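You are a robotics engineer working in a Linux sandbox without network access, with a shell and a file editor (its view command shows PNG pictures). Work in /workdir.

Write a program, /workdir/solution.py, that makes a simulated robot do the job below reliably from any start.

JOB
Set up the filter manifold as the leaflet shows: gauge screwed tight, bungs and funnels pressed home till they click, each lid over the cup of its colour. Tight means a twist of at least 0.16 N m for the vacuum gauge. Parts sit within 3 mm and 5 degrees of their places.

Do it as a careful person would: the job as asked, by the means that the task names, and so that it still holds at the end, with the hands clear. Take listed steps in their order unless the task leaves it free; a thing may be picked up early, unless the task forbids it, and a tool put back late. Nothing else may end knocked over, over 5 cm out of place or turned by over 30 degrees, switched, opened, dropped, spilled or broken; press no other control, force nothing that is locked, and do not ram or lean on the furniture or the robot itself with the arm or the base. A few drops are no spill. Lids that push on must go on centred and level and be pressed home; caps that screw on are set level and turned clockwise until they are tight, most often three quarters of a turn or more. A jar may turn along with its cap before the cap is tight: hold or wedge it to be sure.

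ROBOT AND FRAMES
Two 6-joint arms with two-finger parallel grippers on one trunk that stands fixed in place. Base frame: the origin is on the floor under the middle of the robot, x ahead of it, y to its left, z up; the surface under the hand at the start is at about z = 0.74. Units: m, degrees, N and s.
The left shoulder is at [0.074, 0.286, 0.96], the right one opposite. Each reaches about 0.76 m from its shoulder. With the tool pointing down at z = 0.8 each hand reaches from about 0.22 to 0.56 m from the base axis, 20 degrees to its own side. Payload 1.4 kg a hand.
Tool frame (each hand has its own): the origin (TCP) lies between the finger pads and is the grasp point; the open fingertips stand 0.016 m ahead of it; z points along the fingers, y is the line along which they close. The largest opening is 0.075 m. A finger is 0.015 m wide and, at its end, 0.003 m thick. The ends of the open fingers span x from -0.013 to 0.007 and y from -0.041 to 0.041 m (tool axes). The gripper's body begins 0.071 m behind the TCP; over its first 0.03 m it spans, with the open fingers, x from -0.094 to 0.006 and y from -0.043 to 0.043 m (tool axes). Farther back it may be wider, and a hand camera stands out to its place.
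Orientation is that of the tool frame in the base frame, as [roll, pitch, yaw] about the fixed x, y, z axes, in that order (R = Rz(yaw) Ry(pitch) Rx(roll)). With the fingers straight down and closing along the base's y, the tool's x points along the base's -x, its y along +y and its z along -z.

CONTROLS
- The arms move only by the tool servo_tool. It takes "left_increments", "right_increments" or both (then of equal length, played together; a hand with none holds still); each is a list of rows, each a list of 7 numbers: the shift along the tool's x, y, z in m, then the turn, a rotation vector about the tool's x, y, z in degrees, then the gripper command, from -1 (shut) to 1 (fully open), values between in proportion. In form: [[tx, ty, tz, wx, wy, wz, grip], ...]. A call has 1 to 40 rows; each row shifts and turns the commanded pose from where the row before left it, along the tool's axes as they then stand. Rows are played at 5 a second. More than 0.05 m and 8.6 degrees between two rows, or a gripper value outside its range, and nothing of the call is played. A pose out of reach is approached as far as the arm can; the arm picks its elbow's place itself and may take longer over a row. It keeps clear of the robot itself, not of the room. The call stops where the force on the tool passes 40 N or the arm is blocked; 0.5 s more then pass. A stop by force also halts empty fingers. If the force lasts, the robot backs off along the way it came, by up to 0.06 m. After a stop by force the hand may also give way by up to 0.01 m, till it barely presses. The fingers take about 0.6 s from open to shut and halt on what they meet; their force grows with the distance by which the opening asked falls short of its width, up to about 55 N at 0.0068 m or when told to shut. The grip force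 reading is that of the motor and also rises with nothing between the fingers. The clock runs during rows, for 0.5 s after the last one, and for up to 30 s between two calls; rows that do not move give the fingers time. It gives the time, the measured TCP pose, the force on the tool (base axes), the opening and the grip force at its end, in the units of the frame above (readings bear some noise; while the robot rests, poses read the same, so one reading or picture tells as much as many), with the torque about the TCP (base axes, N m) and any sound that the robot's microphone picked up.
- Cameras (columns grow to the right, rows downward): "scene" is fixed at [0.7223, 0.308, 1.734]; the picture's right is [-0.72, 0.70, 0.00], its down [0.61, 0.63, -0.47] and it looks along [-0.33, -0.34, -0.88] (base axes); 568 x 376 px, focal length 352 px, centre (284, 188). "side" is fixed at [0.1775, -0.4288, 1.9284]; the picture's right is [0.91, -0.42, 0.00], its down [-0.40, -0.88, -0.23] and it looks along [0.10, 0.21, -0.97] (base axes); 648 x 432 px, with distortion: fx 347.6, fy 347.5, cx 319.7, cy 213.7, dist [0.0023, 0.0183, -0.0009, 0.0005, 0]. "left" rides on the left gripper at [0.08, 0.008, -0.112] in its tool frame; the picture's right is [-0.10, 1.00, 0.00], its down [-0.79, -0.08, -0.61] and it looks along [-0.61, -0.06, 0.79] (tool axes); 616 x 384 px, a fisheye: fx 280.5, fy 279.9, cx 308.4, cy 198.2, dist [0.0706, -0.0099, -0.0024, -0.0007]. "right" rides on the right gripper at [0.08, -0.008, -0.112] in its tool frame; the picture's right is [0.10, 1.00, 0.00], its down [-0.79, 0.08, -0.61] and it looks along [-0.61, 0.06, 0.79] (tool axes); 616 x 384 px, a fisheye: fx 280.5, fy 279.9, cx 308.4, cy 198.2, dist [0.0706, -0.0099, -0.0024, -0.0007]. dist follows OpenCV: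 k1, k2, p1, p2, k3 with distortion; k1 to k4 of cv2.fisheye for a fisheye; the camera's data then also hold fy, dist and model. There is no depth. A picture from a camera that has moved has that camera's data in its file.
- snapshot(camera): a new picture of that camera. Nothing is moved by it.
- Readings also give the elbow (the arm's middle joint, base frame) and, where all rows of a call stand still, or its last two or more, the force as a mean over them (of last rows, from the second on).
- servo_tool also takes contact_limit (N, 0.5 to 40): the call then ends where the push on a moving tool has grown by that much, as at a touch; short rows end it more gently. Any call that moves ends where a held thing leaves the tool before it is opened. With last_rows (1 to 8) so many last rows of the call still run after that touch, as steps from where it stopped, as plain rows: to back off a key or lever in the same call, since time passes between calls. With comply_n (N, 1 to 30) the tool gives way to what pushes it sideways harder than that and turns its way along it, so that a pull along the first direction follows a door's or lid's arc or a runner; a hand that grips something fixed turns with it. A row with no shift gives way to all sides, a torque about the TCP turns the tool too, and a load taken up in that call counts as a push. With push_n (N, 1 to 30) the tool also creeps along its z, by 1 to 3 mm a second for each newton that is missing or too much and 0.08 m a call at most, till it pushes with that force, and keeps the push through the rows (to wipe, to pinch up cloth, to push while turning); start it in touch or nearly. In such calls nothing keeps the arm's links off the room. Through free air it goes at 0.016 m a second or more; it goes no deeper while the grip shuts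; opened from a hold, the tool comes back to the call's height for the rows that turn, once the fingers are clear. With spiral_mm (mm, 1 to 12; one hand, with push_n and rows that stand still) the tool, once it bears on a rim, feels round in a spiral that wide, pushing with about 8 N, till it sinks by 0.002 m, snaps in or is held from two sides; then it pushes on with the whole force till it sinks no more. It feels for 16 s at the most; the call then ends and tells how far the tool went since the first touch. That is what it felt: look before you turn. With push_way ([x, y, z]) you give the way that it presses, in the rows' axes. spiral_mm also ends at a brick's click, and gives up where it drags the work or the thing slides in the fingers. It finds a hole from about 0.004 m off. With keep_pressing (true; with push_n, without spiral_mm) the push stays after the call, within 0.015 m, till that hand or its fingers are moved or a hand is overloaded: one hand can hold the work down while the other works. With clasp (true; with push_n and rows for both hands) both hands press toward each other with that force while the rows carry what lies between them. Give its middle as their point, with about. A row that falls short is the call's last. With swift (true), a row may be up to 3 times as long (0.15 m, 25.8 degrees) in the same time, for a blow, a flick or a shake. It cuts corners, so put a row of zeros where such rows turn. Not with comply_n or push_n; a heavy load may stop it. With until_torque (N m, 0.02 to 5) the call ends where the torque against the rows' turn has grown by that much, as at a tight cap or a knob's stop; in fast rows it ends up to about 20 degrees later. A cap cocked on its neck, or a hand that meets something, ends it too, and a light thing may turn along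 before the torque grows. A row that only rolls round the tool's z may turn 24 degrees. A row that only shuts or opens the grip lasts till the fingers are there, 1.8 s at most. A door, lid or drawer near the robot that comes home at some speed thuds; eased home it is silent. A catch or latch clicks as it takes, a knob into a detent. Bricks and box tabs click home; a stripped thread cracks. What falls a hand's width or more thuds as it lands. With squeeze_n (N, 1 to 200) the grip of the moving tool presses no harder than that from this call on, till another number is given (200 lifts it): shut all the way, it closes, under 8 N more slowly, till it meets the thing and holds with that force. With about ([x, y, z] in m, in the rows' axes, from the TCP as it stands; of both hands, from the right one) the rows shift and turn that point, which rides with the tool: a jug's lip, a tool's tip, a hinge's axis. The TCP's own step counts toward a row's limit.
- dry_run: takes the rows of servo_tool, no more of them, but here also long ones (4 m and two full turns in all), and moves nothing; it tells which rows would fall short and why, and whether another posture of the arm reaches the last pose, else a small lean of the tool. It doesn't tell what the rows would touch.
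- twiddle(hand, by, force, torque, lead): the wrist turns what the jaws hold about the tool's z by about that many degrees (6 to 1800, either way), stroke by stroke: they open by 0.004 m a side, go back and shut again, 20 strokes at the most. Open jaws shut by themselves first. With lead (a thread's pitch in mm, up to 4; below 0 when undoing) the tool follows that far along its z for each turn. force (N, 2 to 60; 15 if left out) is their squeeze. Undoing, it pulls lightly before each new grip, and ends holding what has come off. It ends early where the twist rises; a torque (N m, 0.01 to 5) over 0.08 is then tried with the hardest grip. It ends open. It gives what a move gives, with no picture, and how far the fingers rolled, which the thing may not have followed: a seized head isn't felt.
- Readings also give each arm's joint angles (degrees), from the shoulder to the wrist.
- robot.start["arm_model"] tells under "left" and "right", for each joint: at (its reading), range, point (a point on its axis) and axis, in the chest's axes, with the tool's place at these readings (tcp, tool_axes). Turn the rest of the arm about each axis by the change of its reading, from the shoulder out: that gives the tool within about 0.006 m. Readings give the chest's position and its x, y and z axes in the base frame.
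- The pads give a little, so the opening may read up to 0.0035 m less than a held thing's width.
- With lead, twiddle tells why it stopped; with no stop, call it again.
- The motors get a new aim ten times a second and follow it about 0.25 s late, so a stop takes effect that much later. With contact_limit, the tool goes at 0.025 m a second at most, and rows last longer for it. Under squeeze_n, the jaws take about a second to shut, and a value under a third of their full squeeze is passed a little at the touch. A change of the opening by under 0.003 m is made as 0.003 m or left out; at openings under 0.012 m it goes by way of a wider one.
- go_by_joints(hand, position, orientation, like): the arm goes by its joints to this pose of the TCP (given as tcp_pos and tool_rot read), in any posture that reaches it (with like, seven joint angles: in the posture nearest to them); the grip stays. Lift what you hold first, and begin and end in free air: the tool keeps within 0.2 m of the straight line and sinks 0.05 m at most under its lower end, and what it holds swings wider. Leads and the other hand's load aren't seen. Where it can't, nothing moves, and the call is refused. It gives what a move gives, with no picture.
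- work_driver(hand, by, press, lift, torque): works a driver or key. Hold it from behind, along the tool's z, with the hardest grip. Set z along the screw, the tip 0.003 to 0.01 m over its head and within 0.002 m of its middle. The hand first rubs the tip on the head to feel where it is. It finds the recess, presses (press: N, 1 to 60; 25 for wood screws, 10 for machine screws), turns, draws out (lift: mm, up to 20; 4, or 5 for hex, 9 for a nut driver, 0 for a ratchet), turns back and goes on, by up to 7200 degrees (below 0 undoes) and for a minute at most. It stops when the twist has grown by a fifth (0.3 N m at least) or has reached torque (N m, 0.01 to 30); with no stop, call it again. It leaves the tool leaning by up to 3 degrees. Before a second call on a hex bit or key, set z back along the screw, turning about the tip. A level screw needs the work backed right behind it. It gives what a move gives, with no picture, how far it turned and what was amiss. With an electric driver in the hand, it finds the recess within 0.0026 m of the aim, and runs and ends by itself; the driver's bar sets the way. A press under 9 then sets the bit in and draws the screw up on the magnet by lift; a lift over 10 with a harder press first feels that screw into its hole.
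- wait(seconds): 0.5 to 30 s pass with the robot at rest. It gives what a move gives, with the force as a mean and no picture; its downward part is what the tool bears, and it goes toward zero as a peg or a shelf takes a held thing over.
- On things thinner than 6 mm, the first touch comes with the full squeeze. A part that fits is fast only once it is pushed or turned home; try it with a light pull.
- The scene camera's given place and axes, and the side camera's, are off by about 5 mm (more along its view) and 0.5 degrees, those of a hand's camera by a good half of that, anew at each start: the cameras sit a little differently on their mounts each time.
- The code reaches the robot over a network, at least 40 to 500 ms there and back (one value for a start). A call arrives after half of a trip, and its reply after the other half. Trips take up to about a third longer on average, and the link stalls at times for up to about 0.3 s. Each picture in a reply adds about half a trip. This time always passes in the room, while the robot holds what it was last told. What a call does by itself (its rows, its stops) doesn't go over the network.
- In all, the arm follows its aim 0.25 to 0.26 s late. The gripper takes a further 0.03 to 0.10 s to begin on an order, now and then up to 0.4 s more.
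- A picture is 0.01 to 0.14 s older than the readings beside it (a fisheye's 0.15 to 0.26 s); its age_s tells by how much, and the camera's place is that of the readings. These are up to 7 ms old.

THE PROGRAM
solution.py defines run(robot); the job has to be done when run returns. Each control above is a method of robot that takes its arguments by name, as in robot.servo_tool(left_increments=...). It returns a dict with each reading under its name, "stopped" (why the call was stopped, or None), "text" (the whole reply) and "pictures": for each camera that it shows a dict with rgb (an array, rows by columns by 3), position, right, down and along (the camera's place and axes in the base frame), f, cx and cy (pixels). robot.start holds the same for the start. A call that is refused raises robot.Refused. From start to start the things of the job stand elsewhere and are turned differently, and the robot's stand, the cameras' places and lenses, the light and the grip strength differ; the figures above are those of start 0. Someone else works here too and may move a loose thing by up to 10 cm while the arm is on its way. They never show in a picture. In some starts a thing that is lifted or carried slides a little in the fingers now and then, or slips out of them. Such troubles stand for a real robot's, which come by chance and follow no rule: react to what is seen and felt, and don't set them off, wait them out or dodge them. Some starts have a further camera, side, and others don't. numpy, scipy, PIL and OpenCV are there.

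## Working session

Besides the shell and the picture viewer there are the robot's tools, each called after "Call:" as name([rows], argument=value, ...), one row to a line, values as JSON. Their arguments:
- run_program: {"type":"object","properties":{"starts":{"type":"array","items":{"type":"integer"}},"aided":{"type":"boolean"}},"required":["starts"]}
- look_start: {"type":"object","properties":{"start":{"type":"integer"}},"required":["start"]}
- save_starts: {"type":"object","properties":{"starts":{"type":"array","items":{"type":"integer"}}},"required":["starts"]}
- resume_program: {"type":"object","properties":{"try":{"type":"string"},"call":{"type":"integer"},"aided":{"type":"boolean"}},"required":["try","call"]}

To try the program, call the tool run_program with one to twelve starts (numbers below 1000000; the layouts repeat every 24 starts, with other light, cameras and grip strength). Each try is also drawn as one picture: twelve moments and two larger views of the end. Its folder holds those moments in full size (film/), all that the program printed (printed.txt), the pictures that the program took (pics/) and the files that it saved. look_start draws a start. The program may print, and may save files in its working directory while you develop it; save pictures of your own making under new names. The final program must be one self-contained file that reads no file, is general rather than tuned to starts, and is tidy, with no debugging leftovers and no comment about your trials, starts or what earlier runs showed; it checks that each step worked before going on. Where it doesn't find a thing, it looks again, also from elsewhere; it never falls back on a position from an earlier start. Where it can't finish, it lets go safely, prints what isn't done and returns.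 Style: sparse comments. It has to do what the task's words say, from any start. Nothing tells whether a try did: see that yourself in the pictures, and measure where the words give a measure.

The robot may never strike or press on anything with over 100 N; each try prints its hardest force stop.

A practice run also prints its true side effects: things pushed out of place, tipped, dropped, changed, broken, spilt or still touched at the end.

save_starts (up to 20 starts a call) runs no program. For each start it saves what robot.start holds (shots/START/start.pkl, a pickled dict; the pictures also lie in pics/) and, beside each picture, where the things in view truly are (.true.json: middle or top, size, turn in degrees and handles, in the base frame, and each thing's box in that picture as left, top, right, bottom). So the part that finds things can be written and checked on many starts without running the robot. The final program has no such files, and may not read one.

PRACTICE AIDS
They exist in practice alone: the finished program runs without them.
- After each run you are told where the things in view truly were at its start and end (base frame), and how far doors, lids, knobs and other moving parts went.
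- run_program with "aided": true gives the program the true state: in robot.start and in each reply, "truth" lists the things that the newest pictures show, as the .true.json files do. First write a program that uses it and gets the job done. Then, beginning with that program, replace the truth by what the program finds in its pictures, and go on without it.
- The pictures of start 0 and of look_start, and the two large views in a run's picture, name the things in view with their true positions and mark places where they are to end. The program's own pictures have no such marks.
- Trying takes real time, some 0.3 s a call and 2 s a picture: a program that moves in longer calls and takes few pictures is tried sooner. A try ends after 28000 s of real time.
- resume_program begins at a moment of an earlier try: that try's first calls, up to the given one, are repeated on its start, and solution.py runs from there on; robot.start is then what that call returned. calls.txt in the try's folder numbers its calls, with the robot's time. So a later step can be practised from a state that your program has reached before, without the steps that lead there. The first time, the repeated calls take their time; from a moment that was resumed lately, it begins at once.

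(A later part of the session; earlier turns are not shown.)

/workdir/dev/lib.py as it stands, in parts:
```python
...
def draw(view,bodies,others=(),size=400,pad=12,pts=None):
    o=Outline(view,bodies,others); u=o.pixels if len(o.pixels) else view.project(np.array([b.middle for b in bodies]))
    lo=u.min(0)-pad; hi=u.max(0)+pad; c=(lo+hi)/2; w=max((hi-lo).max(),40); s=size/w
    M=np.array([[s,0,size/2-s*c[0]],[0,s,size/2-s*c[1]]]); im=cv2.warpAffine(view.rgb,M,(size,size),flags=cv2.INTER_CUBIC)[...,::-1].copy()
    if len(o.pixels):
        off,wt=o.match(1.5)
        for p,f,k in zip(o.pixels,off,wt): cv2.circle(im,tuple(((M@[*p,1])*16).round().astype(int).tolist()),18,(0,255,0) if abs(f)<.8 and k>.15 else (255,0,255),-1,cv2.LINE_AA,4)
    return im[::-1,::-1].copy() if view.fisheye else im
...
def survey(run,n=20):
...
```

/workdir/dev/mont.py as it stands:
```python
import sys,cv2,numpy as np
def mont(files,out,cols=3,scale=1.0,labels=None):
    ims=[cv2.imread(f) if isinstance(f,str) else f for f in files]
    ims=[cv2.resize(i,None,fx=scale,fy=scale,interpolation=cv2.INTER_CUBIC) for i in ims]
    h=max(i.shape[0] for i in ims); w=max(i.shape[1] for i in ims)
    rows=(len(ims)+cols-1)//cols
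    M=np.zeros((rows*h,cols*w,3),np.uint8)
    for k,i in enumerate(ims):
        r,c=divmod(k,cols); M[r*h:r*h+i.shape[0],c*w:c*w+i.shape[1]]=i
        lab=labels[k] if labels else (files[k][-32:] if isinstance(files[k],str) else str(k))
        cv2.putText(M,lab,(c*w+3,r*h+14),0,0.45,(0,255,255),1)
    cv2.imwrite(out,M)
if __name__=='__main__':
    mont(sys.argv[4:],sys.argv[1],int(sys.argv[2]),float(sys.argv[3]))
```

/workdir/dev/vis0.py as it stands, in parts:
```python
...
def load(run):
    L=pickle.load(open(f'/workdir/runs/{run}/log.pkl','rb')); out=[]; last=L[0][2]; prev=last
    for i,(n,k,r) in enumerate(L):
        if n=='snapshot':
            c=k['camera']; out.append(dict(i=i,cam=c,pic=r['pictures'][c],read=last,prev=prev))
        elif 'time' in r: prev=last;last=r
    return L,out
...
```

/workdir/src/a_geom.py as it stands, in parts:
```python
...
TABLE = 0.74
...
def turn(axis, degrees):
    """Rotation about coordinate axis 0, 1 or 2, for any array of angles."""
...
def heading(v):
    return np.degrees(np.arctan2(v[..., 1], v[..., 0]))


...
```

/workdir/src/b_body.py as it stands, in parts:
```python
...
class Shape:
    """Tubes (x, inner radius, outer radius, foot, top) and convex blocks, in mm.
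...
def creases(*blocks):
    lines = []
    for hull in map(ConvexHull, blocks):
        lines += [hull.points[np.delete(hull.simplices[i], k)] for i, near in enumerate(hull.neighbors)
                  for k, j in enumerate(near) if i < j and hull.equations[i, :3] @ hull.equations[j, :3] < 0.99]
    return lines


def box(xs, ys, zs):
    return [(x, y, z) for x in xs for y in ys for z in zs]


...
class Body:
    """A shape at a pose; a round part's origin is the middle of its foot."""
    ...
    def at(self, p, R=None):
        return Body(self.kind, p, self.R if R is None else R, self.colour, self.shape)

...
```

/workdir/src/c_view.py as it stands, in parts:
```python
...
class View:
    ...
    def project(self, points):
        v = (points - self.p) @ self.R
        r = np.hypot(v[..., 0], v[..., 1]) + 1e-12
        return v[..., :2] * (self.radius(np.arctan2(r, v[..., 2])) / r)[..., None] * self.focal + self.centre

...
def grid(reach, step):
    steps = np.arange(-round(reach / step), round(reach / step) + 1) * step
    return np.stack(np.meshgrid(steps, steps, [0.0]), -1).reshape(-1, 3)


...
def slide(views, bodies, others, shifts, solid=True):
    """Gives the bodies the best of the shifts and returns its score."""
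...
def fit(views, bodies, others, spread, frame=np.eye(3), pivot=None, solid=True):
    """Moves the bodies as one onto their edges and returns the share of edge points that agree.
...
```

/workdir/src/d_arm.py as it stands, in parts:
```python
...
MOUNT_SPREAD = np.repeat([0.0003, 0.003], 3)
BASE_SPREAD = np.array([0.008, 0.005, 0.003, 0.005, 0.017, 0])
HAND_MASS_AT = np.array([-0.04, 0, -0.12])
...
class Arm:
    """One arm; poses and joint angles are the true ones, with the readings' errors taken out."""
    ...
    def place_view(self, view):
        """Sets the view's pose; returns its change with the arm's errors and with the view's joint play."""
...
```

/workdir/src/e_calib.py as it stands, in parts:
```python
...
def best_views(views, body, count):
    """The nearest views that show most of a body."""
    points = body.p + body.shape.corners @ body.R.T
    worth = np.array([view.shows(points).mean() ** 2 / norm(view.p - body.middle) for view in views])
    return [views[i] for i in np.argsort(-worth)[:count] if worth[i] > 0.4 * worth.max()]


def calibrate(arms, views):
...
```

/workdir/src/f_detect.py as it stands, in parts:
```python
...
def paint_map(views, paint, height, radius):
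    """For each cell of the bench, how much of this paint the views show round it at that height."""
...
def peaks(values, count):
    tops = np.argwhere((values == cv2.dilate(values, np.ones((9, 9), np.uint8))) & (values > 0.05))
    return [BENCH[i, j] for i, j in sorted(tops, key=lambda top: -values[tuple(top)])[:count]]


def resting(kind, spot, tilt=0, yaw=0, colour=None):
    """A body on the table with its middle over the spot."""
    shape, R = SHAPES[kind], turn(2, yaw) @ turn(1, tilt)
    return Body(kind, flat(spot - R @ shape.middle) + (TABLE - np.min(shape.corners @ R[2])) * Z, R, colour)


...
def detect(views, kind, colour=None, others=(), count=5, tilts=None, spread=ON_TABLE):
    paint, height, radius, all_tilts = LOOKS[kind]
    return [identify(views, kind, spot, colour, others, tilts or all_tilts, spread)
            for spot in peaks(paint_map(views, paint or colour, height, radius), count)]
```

Call:
run_program(starts=[36,37,38,39,40,41,42,43,44,45,46,47], aided=true)

```text
start 36: the program ran to its end; ended at 66 s after 47 calls; force stops 0; side effects: none; picture: runs/016_start36/film.png
truly, at the start (base frame, m): vacuum manifold middle [0.54, -0.141, 0.78], turned -90.0 degrees; filter support middle [0.498, -0.478, 0.768], turned -117.0 degrees; porous disc middle [0.407, -0.166, 0.745], turned 113.0 degrees; red funnel lid middle [0.349, -0.018, 0.754], turned 28.0 degrees; filter support middle [0.575, -0.596, 0.768], turned 34.0 degrees; porous disc middle [0.496, -0.576, 0.745], turned -108.0 degrees; green funnel lid middle [0.331, 0.09, 0.754], turned 7.0 degrees; filter support middle [0.792, -0.478, 0.768], turned 92.0 degrees; porous disc middle [0.775, -0.406, 0.745], turned -63.0 degrees; blue funnel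 lid middle [0.59, 0.155, 0.754], turned 26.0 degrees; rubber bung middle [0.637, -0.138, 0.754], turned -114.0 degrees; filter funnel middle [0.688, 0.17, 0.768], turned 10.0 degrees; rubber bung middle [0.421, 0.083, 0.754], turned 56.0 degrees; filter funnel middle [0.562, 0.274, 0.768], turned -126.0 degrees; rubber bung middle [0.398, 0.174, 0.754], turned -74.0 degrees; filter funnel middle [0.373, 0.249, 0.768], turned -12.0 degrees
truly, at the end (base frame, m): vacuum manifold middle [0.54, -0.141, 0.78], turned -90.0 degrees; filter support middle [0.498, -0.478, 0.768], turned -117.0 degrees; porous disc middle [0.407, -0.166, 0.745], turned 113.0 degrees; red funnel lid middle [0.349, -0.018, 0.754], turned 28.0 degrees; filter support middle [0.575, -0.596, 0.768], turned 34.0 degrees; porous disc middle [0.496, -0.576, 0.745], turned -108.0 degrees; green funnel lid middle [0.331, 0.09, 0.754], turned 7.0 degrees; filter support middle [0.792, -0.478, 0.768], turned 92.0 degrees; porous disc middle [0.775, -0.406, 0.745], turned -63.0 degrees; blue funnel lid middle [0.59, 0.155, 0.754], turned 26.0 degrees; rubber bung middle [0.637, -0.138, 0.754], turned -114.0 degrees; filter funnel middle [0.688, 0.17, 0.768], turned 10.0 degrees; rubber bung middle [0.421, 0.083, 0.754], turned 56.0 degrees; filter funnel middle [0.562, 0.274, 0.768], turned -126.0 degrees; rubber bung middle [0.398, 0.174, 0.754], turned -74.0 degrees; filter funnel middle [0.373, 0.249, 0.768], turned -12.0 degrees

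start 37: the program ran to its end; ended at 58 s after 47 calls; force stops 0; side effects: none; picture: runs/016_start37/film.png
truly, at the start (base frame, m): vacuum manifold middle [0.438, -0.282, 0.78], turned -87.0 degrees; filter support middle [0.305, -0.773, 0.768], turned -43.0 degrees; porous disc middle [0.564, -0.417, 0.745], turned 44.0 degrees; red funnel lid middle [0.685, 0.068, 0.754], turned 138.0 degrees; filter support middle [0.508, -0.797, 0.768], turned -46.0 degrees; porous disc middle [0.313, -0.426, 0.745], turned -94.0 degrees; green funnel lid middle [0.257, -0.205, 0.754], turned -134.0 degrees; filter support middle [0.367, -0.559, 0.768], turned -71.0 degrees; porous disc middle [0.426, -0.695, 0.745], turned 10.0 degrees; blue funnel lid middle [0.253, 0.056, 0.754], turned 33.0 degrees; rubber bung middle [0.359, 0.087, 0.754], turned -44.0 degrees; filter funnel middle [0.283, -0.053, 0.768], turned -175.0 degrees; rubber bung middle [0.487, 0.101, 0.754], turned -25.0 degrees; filter funnel middle [0.566, -0.042, 0.768], turned -30.0 degrees; rubber bung middle [0.434, -0.027, 0.754], turned 102.0 degrees; filter funnel middle [0.287, 0.166, 0.768], turned 169.0 degrees
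truly, at the end (base frame, m): vacuum manifold middle [0.438, -0.282, 0.78], turned -87.0 degrees; filter support middle [0.305, -0.773, 0.768], turned -43.0 degrees; porous disc middle [0.564, -0.417, 0.745], turned 44.0 degrees; red funnel lid middle [0.685, 0.068, 0.754], turned 138.0 degrees; filter support middle [0.508, -0.797, 0.768], turned -46.0 degrees; porous disc middle [0.313, -0.426, 0.745], turned -94.0 degrees; green funnel lid middle [0.257, -0.205, 0.754], turned -134.0 degrees; filter support middle [0.367, -0.559, 0.768], turned -71.0 degrees; porous disc middle [0.426, -0.695, 0.745], turned 10.0 degrees; blue funnel lid middle [0.253, 0.056, 0.754], turned 33.0 degrees; rubber bung middle [0.359, 0.087, 0.754], turned -44.0 degrees; filter funnel middle [0.283, -0.053, 0.768], turned -175.0 degrees; rubber bung middle [0.487, 0.101, 0.754], turned -25.0 degrees; filter funnel middle [0.566, -0.042, 0.768], turned -30.0 degrees; rubber bung middle [0.434, -0.027, 0.754], turned 102.0 degrees; filter funnel middle [0.287, 0.166, 0.768], turned 169.0 degrees

start 38: the program ran to its end; ended at 57 s after 47 calls; force stops 0; side effects: none; picture: runs/016_start38/film.png
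truly, at the start (base frame, m): vacuum manifold middle [0.441, -0.326, 0.78], turned -7.0 degrees; filter support middle [0.332, -0.476, 0.768], turned -89.0 degrees; porous disc middle [0.332, -0.616, 0.745], turned -122.0 degrees; red funnel lid middle [0.419, -0.05, 0.754], turned -171.0 degrees; filter support middle [0.435, -0.501, 0.768], turned -98.0 degrees; porous disc middle [0.645, -0.572, 0.745], turned -25.0 degrees; green funnel lid middle [0.501, 0.14, 0.754], turned 113.0 degrees; filter support middle [0.344, -0.717, 0.768], turned -23.0 degrees; porous disc middle [0.402, -0.637, 0.745], turned -161.0 degrees; blue funnel lid middle [0.578, -0.002, 0.754], turned 12.0 degrees; rubber bung middle [0.575, -0.117, 0.754], turned -27.0 degrees; filter funnel middle [0.292, -0.121, 0.768], turned -105.0 degrees; rubber bung middle [0.617, 0.082, 0.754], turned -143.0 degrees; filter funnel middle [0.294, 0.051, 0.768], turned -162.0 degrees; rubber bung middle [0.571, -0.197, 0.754], turned -109.0 degrees; filter funnel middle [0.419, -0.182, 0.768], turned 98.0 degrees
truly, at the end (base frame, m): vacuum manifold middle [0.441, -0.326, 0.78], turned -7.0 degrees; filter support middle [0.332, -0.476, 0.768], turned -89.0 degrees; porous disc middle [0.332, -0.616, 0.745], turned -122.0 degrees; red funnel lid middle [0.419, -0.05, 0.754], turned -171.0 degrees; filter support middle [0.435, -0.501, 0.768], turned -98.0 degrees; porous disc middle [0.645, -0.572, 0.745], turned -25.0 degrees; green funnel lid middle [0.501, 0.14, 0.754], turned 113.0 degrees; filter support middle [0.344, -0.717, 0.768], turned -23.0 degrees; porous disc middle [0.402, -0.637, 0.745], turned -161.0 degrees; blue funnel lid middle [0.578, -0.002, 0.754], turned 12.0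 degrees; rubber bung middle [0.575, -0.117, 0.754], turned -27.0 degrees; filter funnel middle [0.292, -0.121, 0.768], turned -105.0 degrees; rubber bung middle [0.617, 0.082, 0.754], turned -143.0 degrees; filter funnel middle [0.294, 0.051, 0.768], turned -162.0 degrees; rubber bung middle [0.571, -0.197, 0.754], turned -109.0 degrees; filter funnel middle [0.419, -0.182, 0.768], turned 98.0 degrees

start 39: the program ran to its end; ended at 68 s after 47 calls; force stops 0; side effects: none; picture: runs/016_start39/film.png
truly, at the start (base frame, m): vacuum manifold middle [0.502, -0.333, 0.78], turned -90.0 degrees; filter support middle [0.601, -0.587, 0.768], turned -109.0 degrees; porous disc middle [0.421, -0.593, 0.745], turned -21.0 degrees; red funnel lid middle [0.686, -0.056, 0.754], turned 125.0 degrees; filter support middle [0.333, -0.833, 0.768], turned 12.0 degrees; porous disc middle [0.302, -0.541, 0.745], turned -78.0 degrees; green funnel lid middle [0.344, -0.365, 0.754], turned -106.0 degrees; filter support middle [0.433, -0.863, 0.768], turned 116.0 degrees; porous disc middle [0.399, -0.695, 0.745], turned -62.0 degrees; blue funnel lid middle [0.627, -0.181, 0.754], turned 118.0 degrees; rubber bung middle [0.366, -0.202, 0.754], turned 15.0 degrees; filter funnel middle [0.414, -0.073, 0.768], turned -21.0 degrees; rubber bung middle [0.521, 0.003, 0.754], turned 172.0 degrees; filter funnel middle [0.463, 0.129, 0.768], turned 5.0 degrees; rubber bung middle [0.29, -0.013, 0.754], turned -144.0 degrees; filter funnel middle [0.314, 0.101, 0.768], turned -94.0 degrees
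truly, at the end (base frame, m): vacuum manifold middle [0.502, -0.333, 0.78], turned -90.0 degrees; filter support middle [0.601, -0.587, 0.768], turned -109.0 degrees; porous disc middle [0.421, -0.593, 0.745], turned -21.0 degrees; red funnel lid middle [0.686, -0.056, 0.754], turned 125.0 degrees; filter support middle [0.333, -0.833, 0.768], turned 12.0 degrees; porous disc middle [0.302, -0.541, 0.745], turned -78.0 degrees; green funnel lid middle [0.344, -0.365, 0.754], turned -106.0 degrees; filter support middle [0.433, -0.863, 0.768], turned 116.0 degrees; porous disc middle [0.399, -0.695, 0.745], turned -62.0 degrees; blue funnel lid middle [0.627, -0.181, 0.754], turned 118.0 degrees; rubber bung middle [0.366, -0.202, 0.754], turned 15.0 degrees; filter funnel middle [0.414, -0.073, 0.768], turned -21.0 degrees; rubber bung middle [0.521, 0.003, 0.754], turned 172.0 degrees; filter funnel middle [0.463, 0.129, 0.768], turned 5.0 degrees; rubber bung middle [0.29, -0.013, 0.754], turned -144.0 degrees; filter funnel middle [0.314, 0.101, 0.768], turned -94.0 degrees

start 40: the program ran to its end; ended at 56 s after 47 calls; force stops 0; side effects: none; picture: runs/016_start40/film.png
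truly, at the start (base frame, m): vacuum manifold middle [0.459, -0.245, 0.78], turned -90.0 degrees; filter support middle [0.314, -0.351, 0.768], turned -35.0 degrees; porous disc middle [0.579, -0.412, 0.745], turned -137.0 degrees; red funnel lid middle [0.248, -0.138, 0.754], turned 115.0 degrees; filter support middle [0.409, -0.742, 0.768], turned 143.0 degrees; porous disc middle [0.598, -0.209, 0.745], turned -46.0 degrees; green funnel lid middle [0.564, 0.01, 0.754], turned 122.0 degrees; filter support middle [0.615, -0.574, 0.768], turned 52.0 degrees; porous disc middle [0.367, -0.445, 0.745], turned 0.0 degrees; blue funnel lid middle [0.467, 0.11, 0.754], turned -114.0 degrees; rubber bung middle [0.354, 0.058, 0.754], turned 107.0 degrees; filter funnel middle [0.436, 0.001, 0.768], turned 66.0 degrees; rubber bung middle [0.584, 0.128, 0.754], turned 40.0 degrees; filter funnel middle [0.256, 0.056, 0.768], turned -164.0 degrees; rubber bung middle [0.264, 0.157, 0.754], turned 159.0 degrees; filter funnel middle [0.494, 0.212, 0.768], turned -116.0 degrees
truly, at the end (base frame, m): vacuum manifold middle [0.459, -0.245, 0.78], turned -90.0 degrees; filter support middle [0.314, -0.351, 0.768], turned -35.0 degrees; porous disc middle [0.579, -0.412, 0.745], turned -137.0 degrees; red funnel lid middle [0.248, -0.138, 0.754], turned 115.0 degrees; filter support middle [0.409, -0.742, 0.768], turned 143.0 degrees; porous disc middle [0.598, -0.209, 0.745], turned -46.0 degrees; green funnel lid middle [0.564, 0.01, 0.754], turned 122.0 degrees; filter support middle [0.615, -0.574, 0.768], turned 52.0 degrees; porous disc middle [0.367, -0.445, 0.745], turned 0.0 degrees; blue funnel lid middle [0.467, 0.11, 0.754], turned -114.0 degrees; rubber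 bung middle [0.354, 0.058, 0.754], turned 107.0 degrees; filter funnel middle [0.436, 0.001, 0.768], turned 66.0 degrees; rubber bung middle [0.584, 0.128, 0.754], turned 40.0 degrees; filter funnel middle [0.256, 0.056, 0.768], turned -164.0 degrees; rubber bung middle [0.264, 0.157, 0.754], turned 159.0 degrees; filter funnel middle [0.494, 0.212, 0.768], turned -116.0 degrees

start 41: the program ran to its end; ended at 70 s after 47 calls; force stops 0; side effects: none; picture: runs/016_start41/film.png
truly, at the start (base frame, m): vacuum manifold middle [0.469, -0.118, 0.78], turned -90.0 degrees; filter support middle [0.469, -0.54, 0.768], turned 81.0 degrees; porous disc middle [0.716, -0.479, 0.745], turned 119.0 degrees; red funnel lid middle [0.404, 0.21, 0.754], turned -89.0 degrees; filter support middle [0.58, -0.093, 0.768], turned 41.0 degrees; porous disc middle [0.362, -0.505, 0.745], turned 123.0 degrees; green funnel lid middle [0.351, -0.078, 0.754], turned 40.0 degrees; filter support middle [0.45, -0.406, 0.768], turned -121.0 degrees; porous disc middle [0.721, -0.347, 0.745], turned 26.0 degrees; blue funnel lid middle [0.672, 0.276, 0.754], turned 19.0 degrees; rubber bung middle [0.389, 0.125, 0.754], turned 146.0 degrees; filter funnel middle [0.581, 0.058, 0.768], turned -77.0 degrees; rubber bung middle [0.328, 0.2, 0.754], turned -74.0 degrees; filter funnel middle [0.571, 0.173, 0.768], turned 66.0 degrees; rubber bung middle [0.309, 0.288, 0.754], turned -158.0 degrees; filter funnel middle [0.521, 0.296, 0.768], turned -142.0 degrees
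truly, at the end (base frame, m): vacuum manifold middle [0.469, -0.118, 0.78], turned -90.0 degrees; filter support middle [0.469, -0.54, 0.768], turned 81.0 degrees; porous disc middle [0.716, -0.479, 0.745], turned 119.0 degrees; red funnel lid middle [0.404, 0.21, 0.754], turned -89.0 degrees; filter support middle [0.58, -0.093, 0.768], turned 41.0 degrees; porous disc middle [0.362, -0.505, 0.745], turned 123.0 degrees; green funnel lid middle [0.351, -0.078, 0.754], turned 40.0 degrees; filter support middle [0.45, -0.406, 0.768], turned -121.0 degrees; porous disc middle [0.721, -0.347, 0.745], turned 26.0 degrees; blue funnel lid middle [0.672, 0.276, 0.754], turned 19.0 degrees; rubber bung middle [0.389, 0.125, 0.754], turned 146.0 degrees; filter funnel middle [0.581, 0.058, 0.768], turned -77.0 degrees; rubber bung middle [0.328, 0.2, 0.754], turned -74.0 degrees; filter funnel middle [0.571, 0.173, 0.768], turned 66.0 degrees; rubber bung middle [0.309, 0.288, 0.754], turned -158.0 degrees; filter funnel middle [0.521, 0.296, 0.768], turned -142.0 degrees

start 42: the program ran to its end; ended at 59 s after 47 calls; force stops 0; side effects: none; picture: runs/016_start42/film.png
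truly, at the start (base frame, m): vacuum manifold middle [0.496, -0.193, 0.78], turned -91.0 degrees; filter support middle [0.732, -0.614, 0.768], turned -27.0 degrees; porous disc middle [0.435, -0.432, 0.745], turned 152.0 degrees; red funnel lid middle [0.425, 0.163, 0.754], turned -110.0 degrees; filter support middle [0.64, -0.702, 0.768], turned -136.0 degrees; porous disc middle [0.319, -0.253, 0.745], turned 16.0 degrees; green funnel lid middle [0.353, -0.111, 0.754], turned -143.0 degrees; filter support middle [0.455, -0.52, 0.768], turned 91.0 degrees; porous disc middle [0.645, -0.595, 0.745], turned -130.0 degrees; blue funnel lid middle [0.632, 0.144, 0.754], turned -68.0 degrees; rubber bung middle [0.59, -0.171, 0.754], turned -172.0 degrees; filter funnel middle [0.355, 0.023, 0.768], turned 153.0 degrees; rubber bung middle [0.277, -0.191, 0.754], turned -7.0 degrees; filter funnel middle [0.451, 0.038, 0.768], turned -75.0 degrees; rubber bung middle [0.54, 0.155, 0.754], turned -146.0 degrees; filter funnel middle [0.693, 0.25, 0.768], turned -46.0 degrees
truly, at the end (base frame, m): vacuum manifold middle [0.496, -0.193, 0.78], turned -91.0 degrees; filter support middle [0.732, -0.614, 0.768], turned -27.0 degrees; porous disc middle [0.435, -0.432, 0.745], turned 152.0 degrees; red funnel lid middle [0.425, 0.163, 0.754], turned -110.0 degrees; filter support middle [0.64, -0.702, 0.768], turned -136.0 degrees; porous disc middle [0.319, -0.253, 0.745], turned 16.0 degrees; green funnel lid middle [0.353, -0.111, 0.754], turned -143.0 degrees; filter support middle [0.455, -0.52, 0.768], turned 91.0 degrees; porous disc middle [0.645, -0.595, 0.745], turned -130.0 degrees; blue funnel lid middle [0.632, 0.144, 0.754], turned -68.0 degrees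; rubber bung middle [0.59, -0.171, 0.754], turned -172.0 degrees; filter funnel middle [0.355, 0.023, 0.768], turned 153.0 degrees; rubber bung middle [0.277, -0.191, 0.754], turned -7.0 degrees; filter funnel middle [0.451, 0.038, 0.768], turned -75.0 degrees; rubber bung middle [0.54, 0.155, 0.754], turned -146.0 degrees; filter funnel middle [0.693, 0.25, 0.768], turned -46.0 degrees

start 43: the program ran to its end; ended at 69 s after 47 calls; force stops 0; side effects: none; picture: runs/016_start43/film.png
truly, at the start (base frame, m): vacuum manifold middle [0.449, -0.242, 0.78], turned -35.0 degrees; filter support middle [0.443, -0.466, 0.768], turned 79.0 degrees; porous disc middle [0.295, -0.435, 0.745], turned 15.0 degrees; red funnel lid middle [0.287, -0.014, 0.754], turned -92.0 degrees; filter support middle [0.607, -0.612, 0.768], turned 145.0 degrees; porous disc middle [0.633, -0.61, 0.745], turned -123.0 degrees; green funnel lid middle [0.514, 0.079, 0.754], turned -178.0 degrees; filter support middle [0.739, -0.511, 0.768], turned 106.0 degrees; porous disc middle [0.514, -0.745, 0.745], turned -110.0 degrees; blue funnel lid middle [0.394, -0.048, 0.754], turned -89.0 degrees; rubber bung middle [0.529, -0.047, 0.754], turned 124.0 degrees; filter funnel middle [0.359, 0.1, 0.768], turned 144.0 degrees; rubber bung middle [0.494, 0.189, 0.754], turned 133.0 degrees; filter funnel middle [0.675, 0.183, 0.768], turned -120.0 degrees; rubber bung middle [0.271, 0.198, 0.754], turned -16.0 degrees; filter funnel middle [0.572, 0.174, 0.777], turned -103.0 degrees
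truly, at the end (base frame, m): vacuum manifold middle [0.449, -0.242, 0.78], turned -35.0 degrees; filter support middle [0.443, -0.466, 0.768], turned 79.0 degrees; porous disc middle [0.295, -0.435, 0.745], turned 15.0 degrees; red funnel lid middle [0.287, -0.014, 0.754], turned -92.0 degrees; filter support middle [0.607, -0.612, 0.768], turned 145.0 degrees; porous disc middle [0.633, -0.61, 0.745], turned -123.0 degrees; green funnel lid middle [0.514, 0.079, 0.754], turned -178.0 degrees; filter support middle [0.739, -0.511, 0.768], turned 106.0 degrees; porous disc middle [0.514, -0.745, 0.745], turned -110.0 degrees; blue funnel lid middle [0.394, -0.048, 0.754], turned -89.0 degrees; rubber bung middle [0.529, -0.047, 0.754], turned 124.0 degrees; filter funnel middle [0.359, 0.1, 0.768], turned 144.0 degrees; rubber bung middle [0.494, 0.189, 0.754], turned 133.0 degrees; filter funnel middle [0.675, 0.183, 0.768], turned -120.0 degrees; rubber bung middle [0.271, 0.198, 0.754], turned -16.0 degrees; filter funnel middle [0.572, 0.174, 0.777], turned -103.0 degrees

start 44: the program ran to its end; ended at 63 s after 47 calls; force stops 0; side effects: none; picture: runs/016_start44/film.png
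truly, at the start (base frame, m): vacuum manifold middle [0.44, -0.241, 0.78], turned -90.0 degrees; filter support middle [0.566, -0.202, 0.768], turned -72.0 degrees; porous disc middle [0.654, -0.589, 0.745], turned -46.0 degrees; red funnel lid middle [0.556, 0.12, 0.754], turned -19.0 degrees; filter support middle [0.3, -0.277, 0.768], turned -31.0 degrees; porous disc middle [0.548, -0.401, 0.745], turned -59.0 degrees; green funnel lid middle [0.247, -0.066, 0.754], turned 103.0 degrees; filter support middle [0.307, -0.603, 0.768], turned -14.0 degrees; porous disc middle [0.667, -0.505, 0.745], turned 8.0 degrees; blue funnel lid middle [0.668, 0.126, 0.754], turned -16.0 degrees; rubber bung middle [0.216, 0.025, 0.754], turned 34.0 degrees; filter funnel middle [0.267, -0.163, 0.768], turned -104.0 degrees; rubber bung middle [0.332, 0.038, 0.754], turned -148.0 degrees; filter funnel middle [0.419, 0.031, 0.768], turned 163.0 degrees; rubber bung middle [0.281, 0.108, 0.754], turned -37.0 degrees; filter funnel middle [0.449, 0.243, 0.768], turned -150.0 degrees
truly, at the end (base frame, m): vacuum manifold middle [0.44, -0.241, 0.78], turned -90.0 degrees; filter support middle [0.566, -0.202, 0.768], turned -72.0 degrees; porous disc middle [0.654, -0.589, 0.745], turned -46.0 degrees; red funnel lid middle [0.556, 0.12, 0.754], turned -19.0 degrees; filter support middle [0.3, -0.277, 0.768], turned -31.0 degrees; porous disc middle [0.548, -0.401, 0.745], turned -59.0 degrees; green funnel lid middle [0.247, -0.066, 0.754], turned 103.0 degrees; filter support middle [0.307, -0.603, 0.768], turned -14.0 degrees; porous disc middle [0.667, -0.505, 0.745], turned 8.0 degrees; blue funnel lid middle [0.668, 0.126, 0.754], turned -16.0 degrees; rubber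 bung middle [0.216, 0.025, 0.754], turned 34.0 degrees; filter funnel middle [0.267, -0.163, 0.768], turned -104.0 degrees; rubber bung middle [0.332, 0.038, 0.754], turned -148.0 degrees; filter funnel middle [0.419, 0.031, 0.768], turned 163.0 degrees; rubber bung middle [0.281, 0.108, 0.754], turned -37.0 degrees; filter funnel middle [0.449, 0.243, 0.768], turned -150.0 degrees

start 45: the program ran to its end; ended at 61 s after 47 calls; force stops 0; side effects: none; picture: runs/016_start45/film.png
truly, at the start (base frame, m): vacuum manifold middle [0.479, -0.242, 0.78], turned -91.0 degrees; filter support middle [0.469, -0.477, 0.768], turned -54.0 degrees; porous disc middle [0.31, -0.37, 0.745], turned -116.0 degrees; red funnel lid middle [0.328, -0.043, 0.754], turned -104.0 degrees; filter support middle [0.595, -0.479, 0.758], turned -119.0 degrees; porous disc middle [0.481, -0.6, 0.745], turned -24.0 degrees; green funnel lid middle [0.584, -0.062, 0.754], turned -179.0 degrees; filter support middle [0.599, -0.726, 0.768], turned -96.0 degrees; porous disc middle [0.306, -0.51, 0.745], turned 152.0 degrees; blue funnel lid middle [0.413, 0.078, 0.754], turned 63.0 degrees; rubber bung middle [0.362, -0.294, 0.754], turned -145.0 degrees; filter funnel middle [0.604, -0.277, 0.768], turned -50.0 degrees; rubber bung middle [0.268, 0.135, 0.754], turned 22.0 degrees; filter funnel middle [0.583, 0.111, 0.768], turned -107.0 degrees; rubber bung middle [0.417, 0.217, 0.754], turned -129.0 degrees; filter funnel middle [0.503, 0.221, 0.768], turned -3.0 degrees
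truly, at the end (base frame, m): vacuum manifold middle [0.479, -0.242, 0.78], turned -91.0 degrees; filter support middle [0.469, -0.477, 0.768], turned -54.0 degrees; porous disc middle [0.31, -0.37, 0.745], turned -116.0 degrees; red funnel lid middle [0.328, -0.043, 0.754], turned -104.0 degrees; filter support middle [0.595, -0.479, 0.758], turned -119.0 degrees; porous disc middle [0.481, -0.6, 0.745], turned -24.0 degrees; green funnel lid middle [0.584, -0.062, 0.754], turned -179.0 degrees; filter support middle [0.599, -0.726, 0.768], turned -96.0 degrees; porous disc middle [0.306, -0.51, 0.745], turned 152.0 degrees; blue funnel lid middle [0.413, 0.078, 0.754], turned 63.0 degrees; rubber bung middle [0.362, -0.294, 0.754], turned -145.0 degrees; filter funnel middle [0.604, -0.277, 0.768], turned -50.0 degrees; rubber bung middle [0.268, 0.135, 0.754], turned 22.0 degrees; filter funnel middle [0.583, 0.111, 0.768], turned -107.0 degrees; rubber bung middle [0.417, 0.217, 0.754], turned -129.0 degrees; filter funnel middle [0.503, 0.221, 0.768], turned -3.0 degrees

start 46: the program ran to its end; ended at 63 s after 47 calls; force stops 0; side effects: none; picture: runs/016_start46/film.png
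truly, at the start (base frame, m): vacuum manifold middle [0.49, -0.291, 0.78], turned -90.0 degrees; filter support middle [0.278, -0.381, 0.768], turned 127.0 degrees; porous disc middle [0.731, -0.606, 0.745], turned 77.0 degrees; red funnel lid middle [0.284, 0.179, 0.754], turned -178.0 degrees; filter support middle [0.597, -0.573, 0.758], turned 87.0 degrees; porous disc middle [0.611, -0.418, 0.745], turned 167.0 degrees; green funnel lid middle [0.436, 0.032, 0.754], turned 14.0 degrees; filter support middle [0.291, -0.473, 0.768], turned 164.0 degrees; porous disc middle [0.35, -0.658, 0.745], turned -27.0 degrees; blue funnel lid middle [0.298, -0.113, 0.754], turned -77.0 degrees; rubber bung middle [0.609, -0.252, 0.754], turned 91.0 degrees; filter funnel middle [0.322, 0.093, 0.768], turned 3.0 degrees; rubber bung middle [0.304, -0.246, 0.754], turned 155.0 degrees; filter funnel middle [0.386, -0.112, 0.768], turned 91.0 degrees; rubber bung middle [0.388, 0.165, 0.754], turned 175.0 degrees; filter funnel middle [0.639, 0.0, 0.768], turned 5.0 degrees
truly, at the end (base frame, m): vacuum manifold middle [0.49, -0.291, 0.78], turned -90.0 degrees; filter support middle [0.278, -0.381, 0.768], turned 127.0 degrees; porous disc middle [0.731, -0.606, 0.745], turned 77.0 degrees; red funnel lid middle [0.284, 0.179, 0.754], turned -178.0 degrees; filter support middle [0.597, -0.573, 0.758], turned 87.0 degrees; porous disc middle [0.611, -0.418, 0.745], turned 167.0 degrees; green funnel lid middle [0.436, 0.032, 0.754], turned 14.0 degrees; filter support middle [0.291, -0.473, 0.768], turned 164.0 degrees; porous disc middle [0.35, -0.658, 0.745], turned -27.0 degrees; blue funnel lid middle [0.298, -0.113, 0.754], turned -77.0 degrees; rubber bung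 middle [0.609, -0.252, 0.754], turned 91.0 degrees; filter funnel middle [0.322, 0.093, 0.768], turned 3.0 degrees; rubber bung middle [0.304, -0.246, 0.754], turned 155.0 degrees; filter funnel middle [0.386, -0.112, 0.768], turned 91.0 degrees; rubber bung middle [0.388, 0.165, 0.754], turned 175.0 degrees; filter funnel middle [0.639, 0.0, 0.768], turned 5.0 degrees

start 47: the program ran to its end; ended at 58 s after 47 calls; force stops 0; side effects: none; picture: runs/016_start47/film.png
truly, at the start (base frame, m): vacuum manifold middle [0.434, -0.208, 0.78], turned 0.0 degrees; filter support middle [0.344, -0.42, 0.768], turned 98.0 degrees; porous disc middle [0.614, -0.625, 0.745], turned 76.0 degrees; red funnel lid middle [0.549, -0.084, 0.754], turned 158.0 degrees; filter support middle [0.317, -0.507, 0.768], turned 117.0 degrees; porous disc middle [0.49, -0.724, 0.745], turned -147.0 degrees; green funnel lid middle [0.339, 0.02, 0.754], turned 104.0 degrees; filter support middle [0.701, -0.513, 0.768], turned 30.0 degrees; porous disc middle [0.421, -0.311, 0.745], turned -15.0 degrees; blue funnel lid middle [0.632, 0.203, 0.754], turned -58.0 degrees; rubber bung middle [0.724, 0.126, 0.754], turned 42.0 degrees; filter funnel middle [0.438, 0.077, 0.768], turned -1.0 degrees; rubber bung middle [0.325, 0.116, 0.754], turned 60.0 degrees; filter funnel middle [0.543, 0.03, 0.768], turned 35.0 degrees; rubber bung middle [0.435, -0.039, 0.754], turned -82.0 degrees; filter funnel middle [0.504, 0.189, 0.768], turned 136.0 degrees
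truly, at the end (base frame, m): vacuum manifold middle [0.434, -0.208, 0.78], turned 0.0 degrees; filter support middle [0.344, -0.42, 0.768], turned 98.0 degrees; porous disc middle [0.614, -0.625, 0.745], turned 76.0 degrees; red funnel lid middle [0.549, -0.084, 0.754], turned 158.0 degrees; filter support middle [0.317, -0.507, 0.768], turned 117.0 degrees; porous disc middle [0.49, -0.724, 0.745], turned -147.0 degrees; green funnel lid middle [0.339, 0.02, 0.754], turned 104.0 degrees; filter support middle [0.701, -0.513, 0.768], turned 30.0 degrees; porous disc middle [0.421, -0.311, 0.745], turned -15.0 degrees; blue funnel lid middle [0.632, 0.203, 0.754], turned -58.0 degrees; rubber bung middle [0.724, 0.126, 0.754], turned 42.0 degrees; filter funnel middle [0.438, 0.077, 0.768], turned -1.0 degrees; rubber bung middle [0.325, 0.116, 0.754], turned 60.0 degrees; filter funnel middle [0.543, 0.03, 0.768], turned 35.0 degrees; rubber bung middle [0.435, -0.039, 0.754], turned -82.0 degrees; filter funnel middle [0.504, 0.189, 0.768], turned 136.0 degrees
```

```bash
cd /workdir && export OMP_NUM_THREADS=1 OPENBLAS_NUM_THREADS=1 && cat runs/01[56]_*/log.txt | grep -v "None False" | head; sed -i 's/BASE_SPREAD = np.array(\[0.008, 0.005, 0.003,/BASE_SPREAD = np.array([0.01, 0.007, 0.004,/' src/d_arm.py && cat >> dev/lib.py <<'E'
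def run_of(s): return '0%d_start%d'%(15+s//12,24+s)
def calibrated(s):
    arms,views,T=survey(run_of(s),21); K,plays,marks=pickle.load(open(f'/workdir/dev/cal/{s}.pkl','rb'))
    for a in arms: a.errors,a.mount,a.white=K[a.hand]
    for w,p in zip(views,plays): w.play=p; w.arm.place_view(w)
    return arms,views,marks
E
mkdir -p dev/cal; cat > dev/calall.py <<'E'
exec(open('/workdir/dev/lib.py').read())
Arm.find_mount_=Arm.find_mount
for s in map(int,sys.argv[1:]):
    Arm.find_mount=Arm.find_mount_; arms,views,T=survey(run_of(s),21); Arm.find_mount=lambda a,v:None; t=time.time(); marks=calibrate(arms,views)
    pickle.dump(({a.hand:(a.errors,a.mount,a.white) for a in arms},[v.play for v in views],marks),open(f'/workdir/dev/cal/{s}.pkl','wb'))
    print(s,'%.0fs'%(time.time()-t),len(marks),[ (round(np.abs(a.errors).max(),1),a.white) for a in arms],'play %.2f'%np.std([v.play for v in views]),flush=True)
E
python dev/calall.py $(seq 0 2 23) > /tmp/a.txt & python dev/calall.py $(seq 1 2 23) > /tmp/b.txt; wait; sort -n /tmp/a.txt /tmp/b.txt | sed 's/np.float64//g; s/array//g'
```

```text
0 10s 242 [((2.3), ([183., 182., 192.])), ((1.5), ([204., 201., 209.]))] play 0.72
1 10s 324 [((1.7), ([193., 195., 194.])), ((1.3), ([179., 181., 179.]))] play 0.58
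2 10s 294 [((1.2), ([182., 180., 177.])), ((1.1), ([205., 211., 212.]))] play 0.53
3 10s 292 [((0.8), ([203., 211., 221.])), ((1.0), ([214., 218., 228.]))] play 0.45
4 10s 325 [((1.4), ([181., 180., 176.])), ((0.8), ([173., 171., 169.]))] play 0.53
5 11s 303 [((1.4), ([215., 204., 196.])), ((1.3), ([237., 230., 226.]))] play 0.45
6 10s 317 [((2.1), ([161., 165., 171.])), ((1.4), ([173., 170., 173.]))] play 0.77
7 11s 327 [((1.2), ([166., 172., 175.])), ((1.4), ([189., 186., 181.]))] play 0.47
8 10s 294 [((1.3), ([166., 162., 156.])), ((1.3), ([166., 166., 162.]))] play 0.58
9 10s 260 [((1.1), ([186., 178., 169.])), ((1.4), ([191., 189., 185.]))] play 0.50
10 10s 250 [((1.5), ([171., 182., 198.])), ((1.5), ([175., 187., 203.]))] play 0.44
11 10s 240 [((0.9), ([154., 162., 170.])), ((1.3), ([162., 173., 188.]))] play 0.55
12 11s 303 [((1.1), ([205., 201., 199.])), ((0.9), ([196., 184., 178.]))] play 0.46
13 11s 303 [((1.0), ([220., 215., 207.])), ((3.0), ([193., 207., 209.]))] play 0.93
14 10s 307 [((1.3), ([189., 200., 226.])), ((1.0), ([190., 185., 180.]))] play 0.57
15 10s 247 [((0.5), ([171., 169., 167.])), ((1.7), ([196., 193., 192.]))] play 0.39
16 10s 300 [((2.2), ([172., 170., 165.])), ((1.3), ([183., 180., 173.]))] play 0.87
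17 11s 332 [((3.1), ([144., 145., 154.])), ((1.1), ([159., 159., 163.]))] play 0.73
18 10s 262 [((1.0), ([165., 174., 189.])), ((1.4), ([188., 192., 201.]))] play 0.49
19 10s 262 [((2.0), ([199., 193., 189.])), ((1.1), ([199., 192., 185.]))] play 0.41
20 10s 301 [((2.0), ([169., 170., 167.])), ((3.7), ([216., 210., 200.]))] play 0.98
21 10s 273 [((1.7), ([208., 206., 201.])), ((1.9), ([188., 195., 193.]))] play 0.94
22 10s 270 [((1.1), ([196., 198., 201.])), ((1.9), ([182., 180., 182.]))] play 1.05
23 10s 240 [((1.0), ([145., 140., 143.])), ((1.4), ([158., 159., 163.]))] play 0.87
```

```bash
cd /workdir && export OMP_NUM_THREADS=1 OPENBLAS_NUM_THREADS=1 && cat > dev/t16.py <<'E'
exec(open('/workdir/dev/lib.py').read())
ims=[]
for s in (0,3,11,21):
    arms,views,marks=calibrated(s); m=paint_map(views,'slate',.02,.03); P=[p for p in peaks(m,12) if .3<p[0]<.7 and -.75<p[1]<-.3]; print(s,P[:3])
    b=resting('funnel',P[0])
    for w in best_views(views,b,3):
        u=w.project(P[0]+.02*Z); sc=2; im=cv2.warpAffine(w.rgb,np.array([[sc,0,200-sc*u[0]],[0,sc,140-sc*u[1]]]),(400,280),flags=cv2.INTER_CUBIC); ims.append(im[::-1,::-1,::-1].copy())
mont(ims,'/workdir/view/m1.png',3)
E
python dev/t16.py
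```

```text
0 [array([ 0.544, -0.552,  0.74 ]), array([ 0.544, -0.672,  0.74 ]), array([ 0.504, -0.34 ,  0.74 ])]
3 [array([ 0.544, -0.396,  0.74 ]), array([ 0.544, -0.52 ,  0.74 ])]
11 [array([ 0.504, -0.6  ,  0.74 ]), array([ 0.504, -0.724,  0.74 ]), array([ 0.48 , -0.384,  0.74 ])]
21 [array([ 0.556, -0.628,  0.74 ]), array([ 0.556, -0.508,  0.74 ]), array([ 0.5 , -0.4 ,  0.74])]
```

View /workdir/view/m1.png

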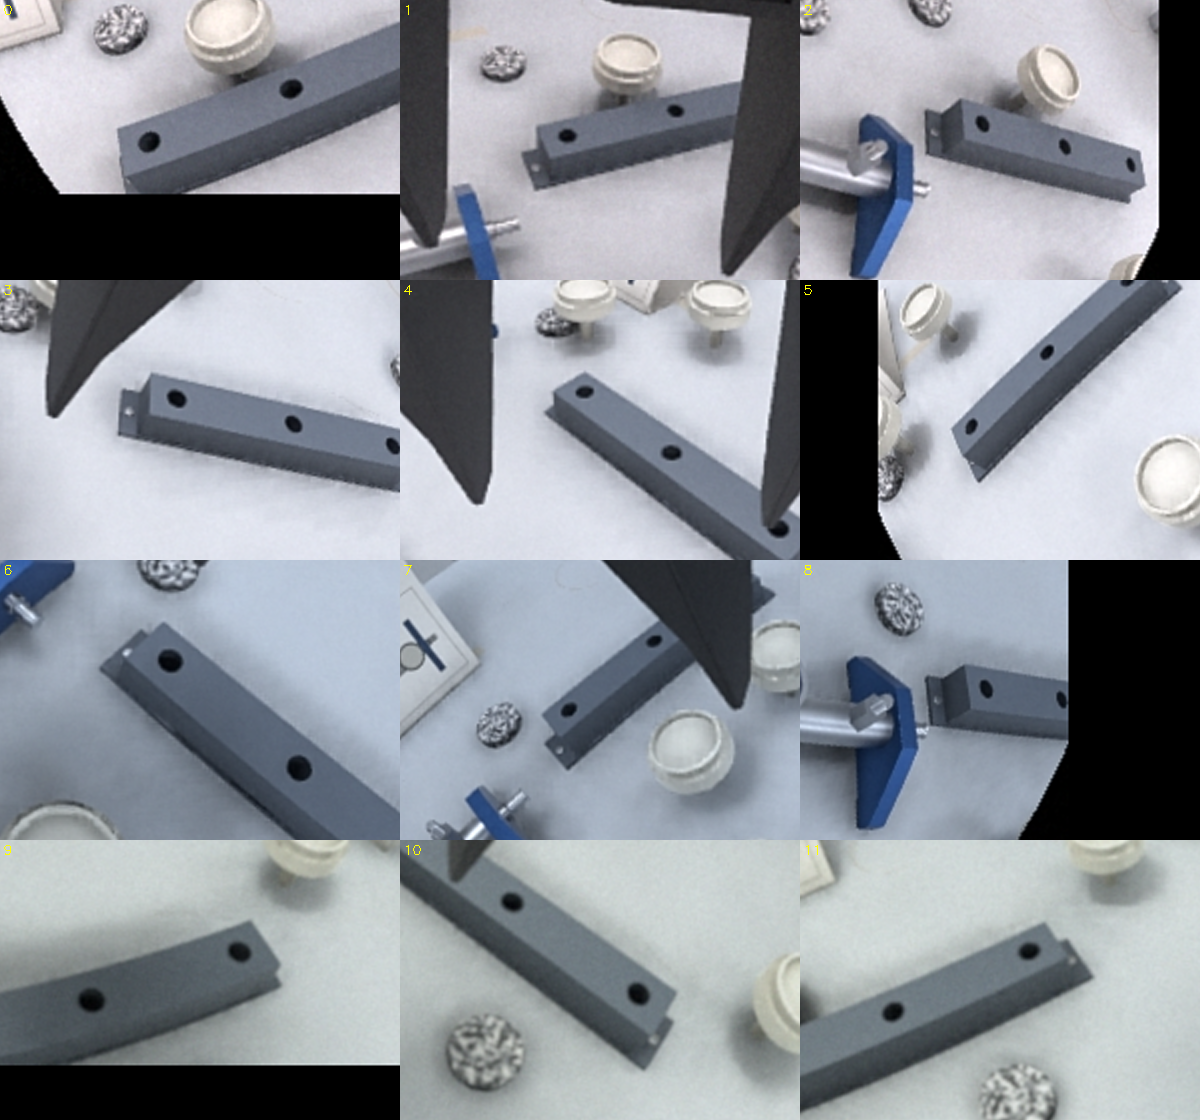

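```bash
cd /workdir && export OMP_NUM_THREADS=1 OPENBLAS_NUM_THREADS=1 && cat > dev/t17.py <<'E'
exec(open('/workdir/dev/lib.py').read())
def rack(P):
    L,W,H,hx,hr,fl,fw,fh=P; B=box((-L,L),(-W,W),(fh,H)); F=box((-fl,fl),(-fw,fw),(0,fh))
    return Shape(blocks=[B,F],lines=[l for l in creases(B) if l[:,2].max()>fh+1]+[l for l in creases(F) if l[:,2].min()>.1],rings=[(x,hr,H) for x in (-hx,0,hx)])
def tune(make,P,items,steps):
    P=np.array(P,float)
    def score(P):
        sh=make(P); t=0
        for V,b in items: b.shape=sh; t+=slide(V,[b],(),np.zeros((1,3)))
        return t/len(items)
    for st in steps:
        best=score(P)
        for V,b in items: fit(V,[b],(),[5,5,1,0,0,3])
        for i in range(len(P)):
            c=[(score(P+k*st*np.eye(len(P))[i]),k) for k in (-2,-1,0,1,2) if P[i]+k*st>.2]; best,k=max(c); P[i]+=k*st
        print(round(best,3),P,flush=True)
    score(P); return P
R=[];S=[]
for s,c in ((0,(.544,-.612)),(3,(.544,-.458)),(11,(.504,-.662)),(21,(.556,-.568))):
    arms,views,marks=calibrated(s); P=[95,15,30,80,6,110,17,3]
    b=Body('rack',[*c,TABLE],turn(2,90),shape=rack(P)); V=best_views(views,b,4); slide(V,[b],(),grid(.02,.002)); R.append((V,b))
    for b in detect(views,'support',tilts=[0],count=4):
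        if b.quality>.33: S+=[([w],b.at(b.p)) for w in best_views(views,b,2)]
tune(rack,P,R,(2,1.5,1,.5)); print([(b.p,heading(b.R[:,0])) for V,b in R])
def sup(P):
    rs,r1,z1,z2,r2,z3,r3,z4=P
    return Shape(tubes=[(0,0,rs,0,30),(0,0,12,26,33),(0,0,19,32,38),(0,0,r1,z1,z2),(0,r3,r2,z2-1,z3)],rings=[(0,rs,0),(0,r1,z1),(0,r1,z2),(0,r2,z3),(0,r3,z3),(0,r3,z4)],walls=[(0,rs,0,22),(0,r1,z1,z2)])
tune(sup,[5.5,27,37,49,24,56,22,50],S,(.7,.5,.3))
mont([draw(V[0],[b],size=300) for V,b in R]+[draw(V[0],[b],size=300,pad=5) for V,b in S[:12]],'/workdir/view/m1.png',4)
E
python dev/t17.py
```

```text
0.454 [ 99.  15.  30.  80.   6. 110.  19.   3.]
0.47 [ 97.5  16.5  30.   81.5   6.  110.   19.    3. ]
0.484 [ 98.5  16.5  30.   81.5   6.  110.   18.    3. ]
0.496 [ 99.   16.   30.5  82.5   6.5 110.   18.    2.5]
[(array([ 0.5453, -0.6152,  0.7395]), np.float64(89.66294136474312)), (array([ 0.5482, -0.4569,  0.7407]), np.float64(89.71494546255704)), (array([ 0.5042, -0.6613,  0.7408]), np.float64(89.89459081837873)), (array([ 0.5557, -0.5695,  0.7413]), np.float64(90.44568626301393))]
0.502 [ 4.1 27.  37.  49.  22.6 54.6 22.  48.6]
0.51 [ 5.1 27.  37.  49.  22.6 54.6 22.5 48.6]
0.511 [ 5.1 27.  37.  49.  22.6 54.6 22.5 48.6]
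```

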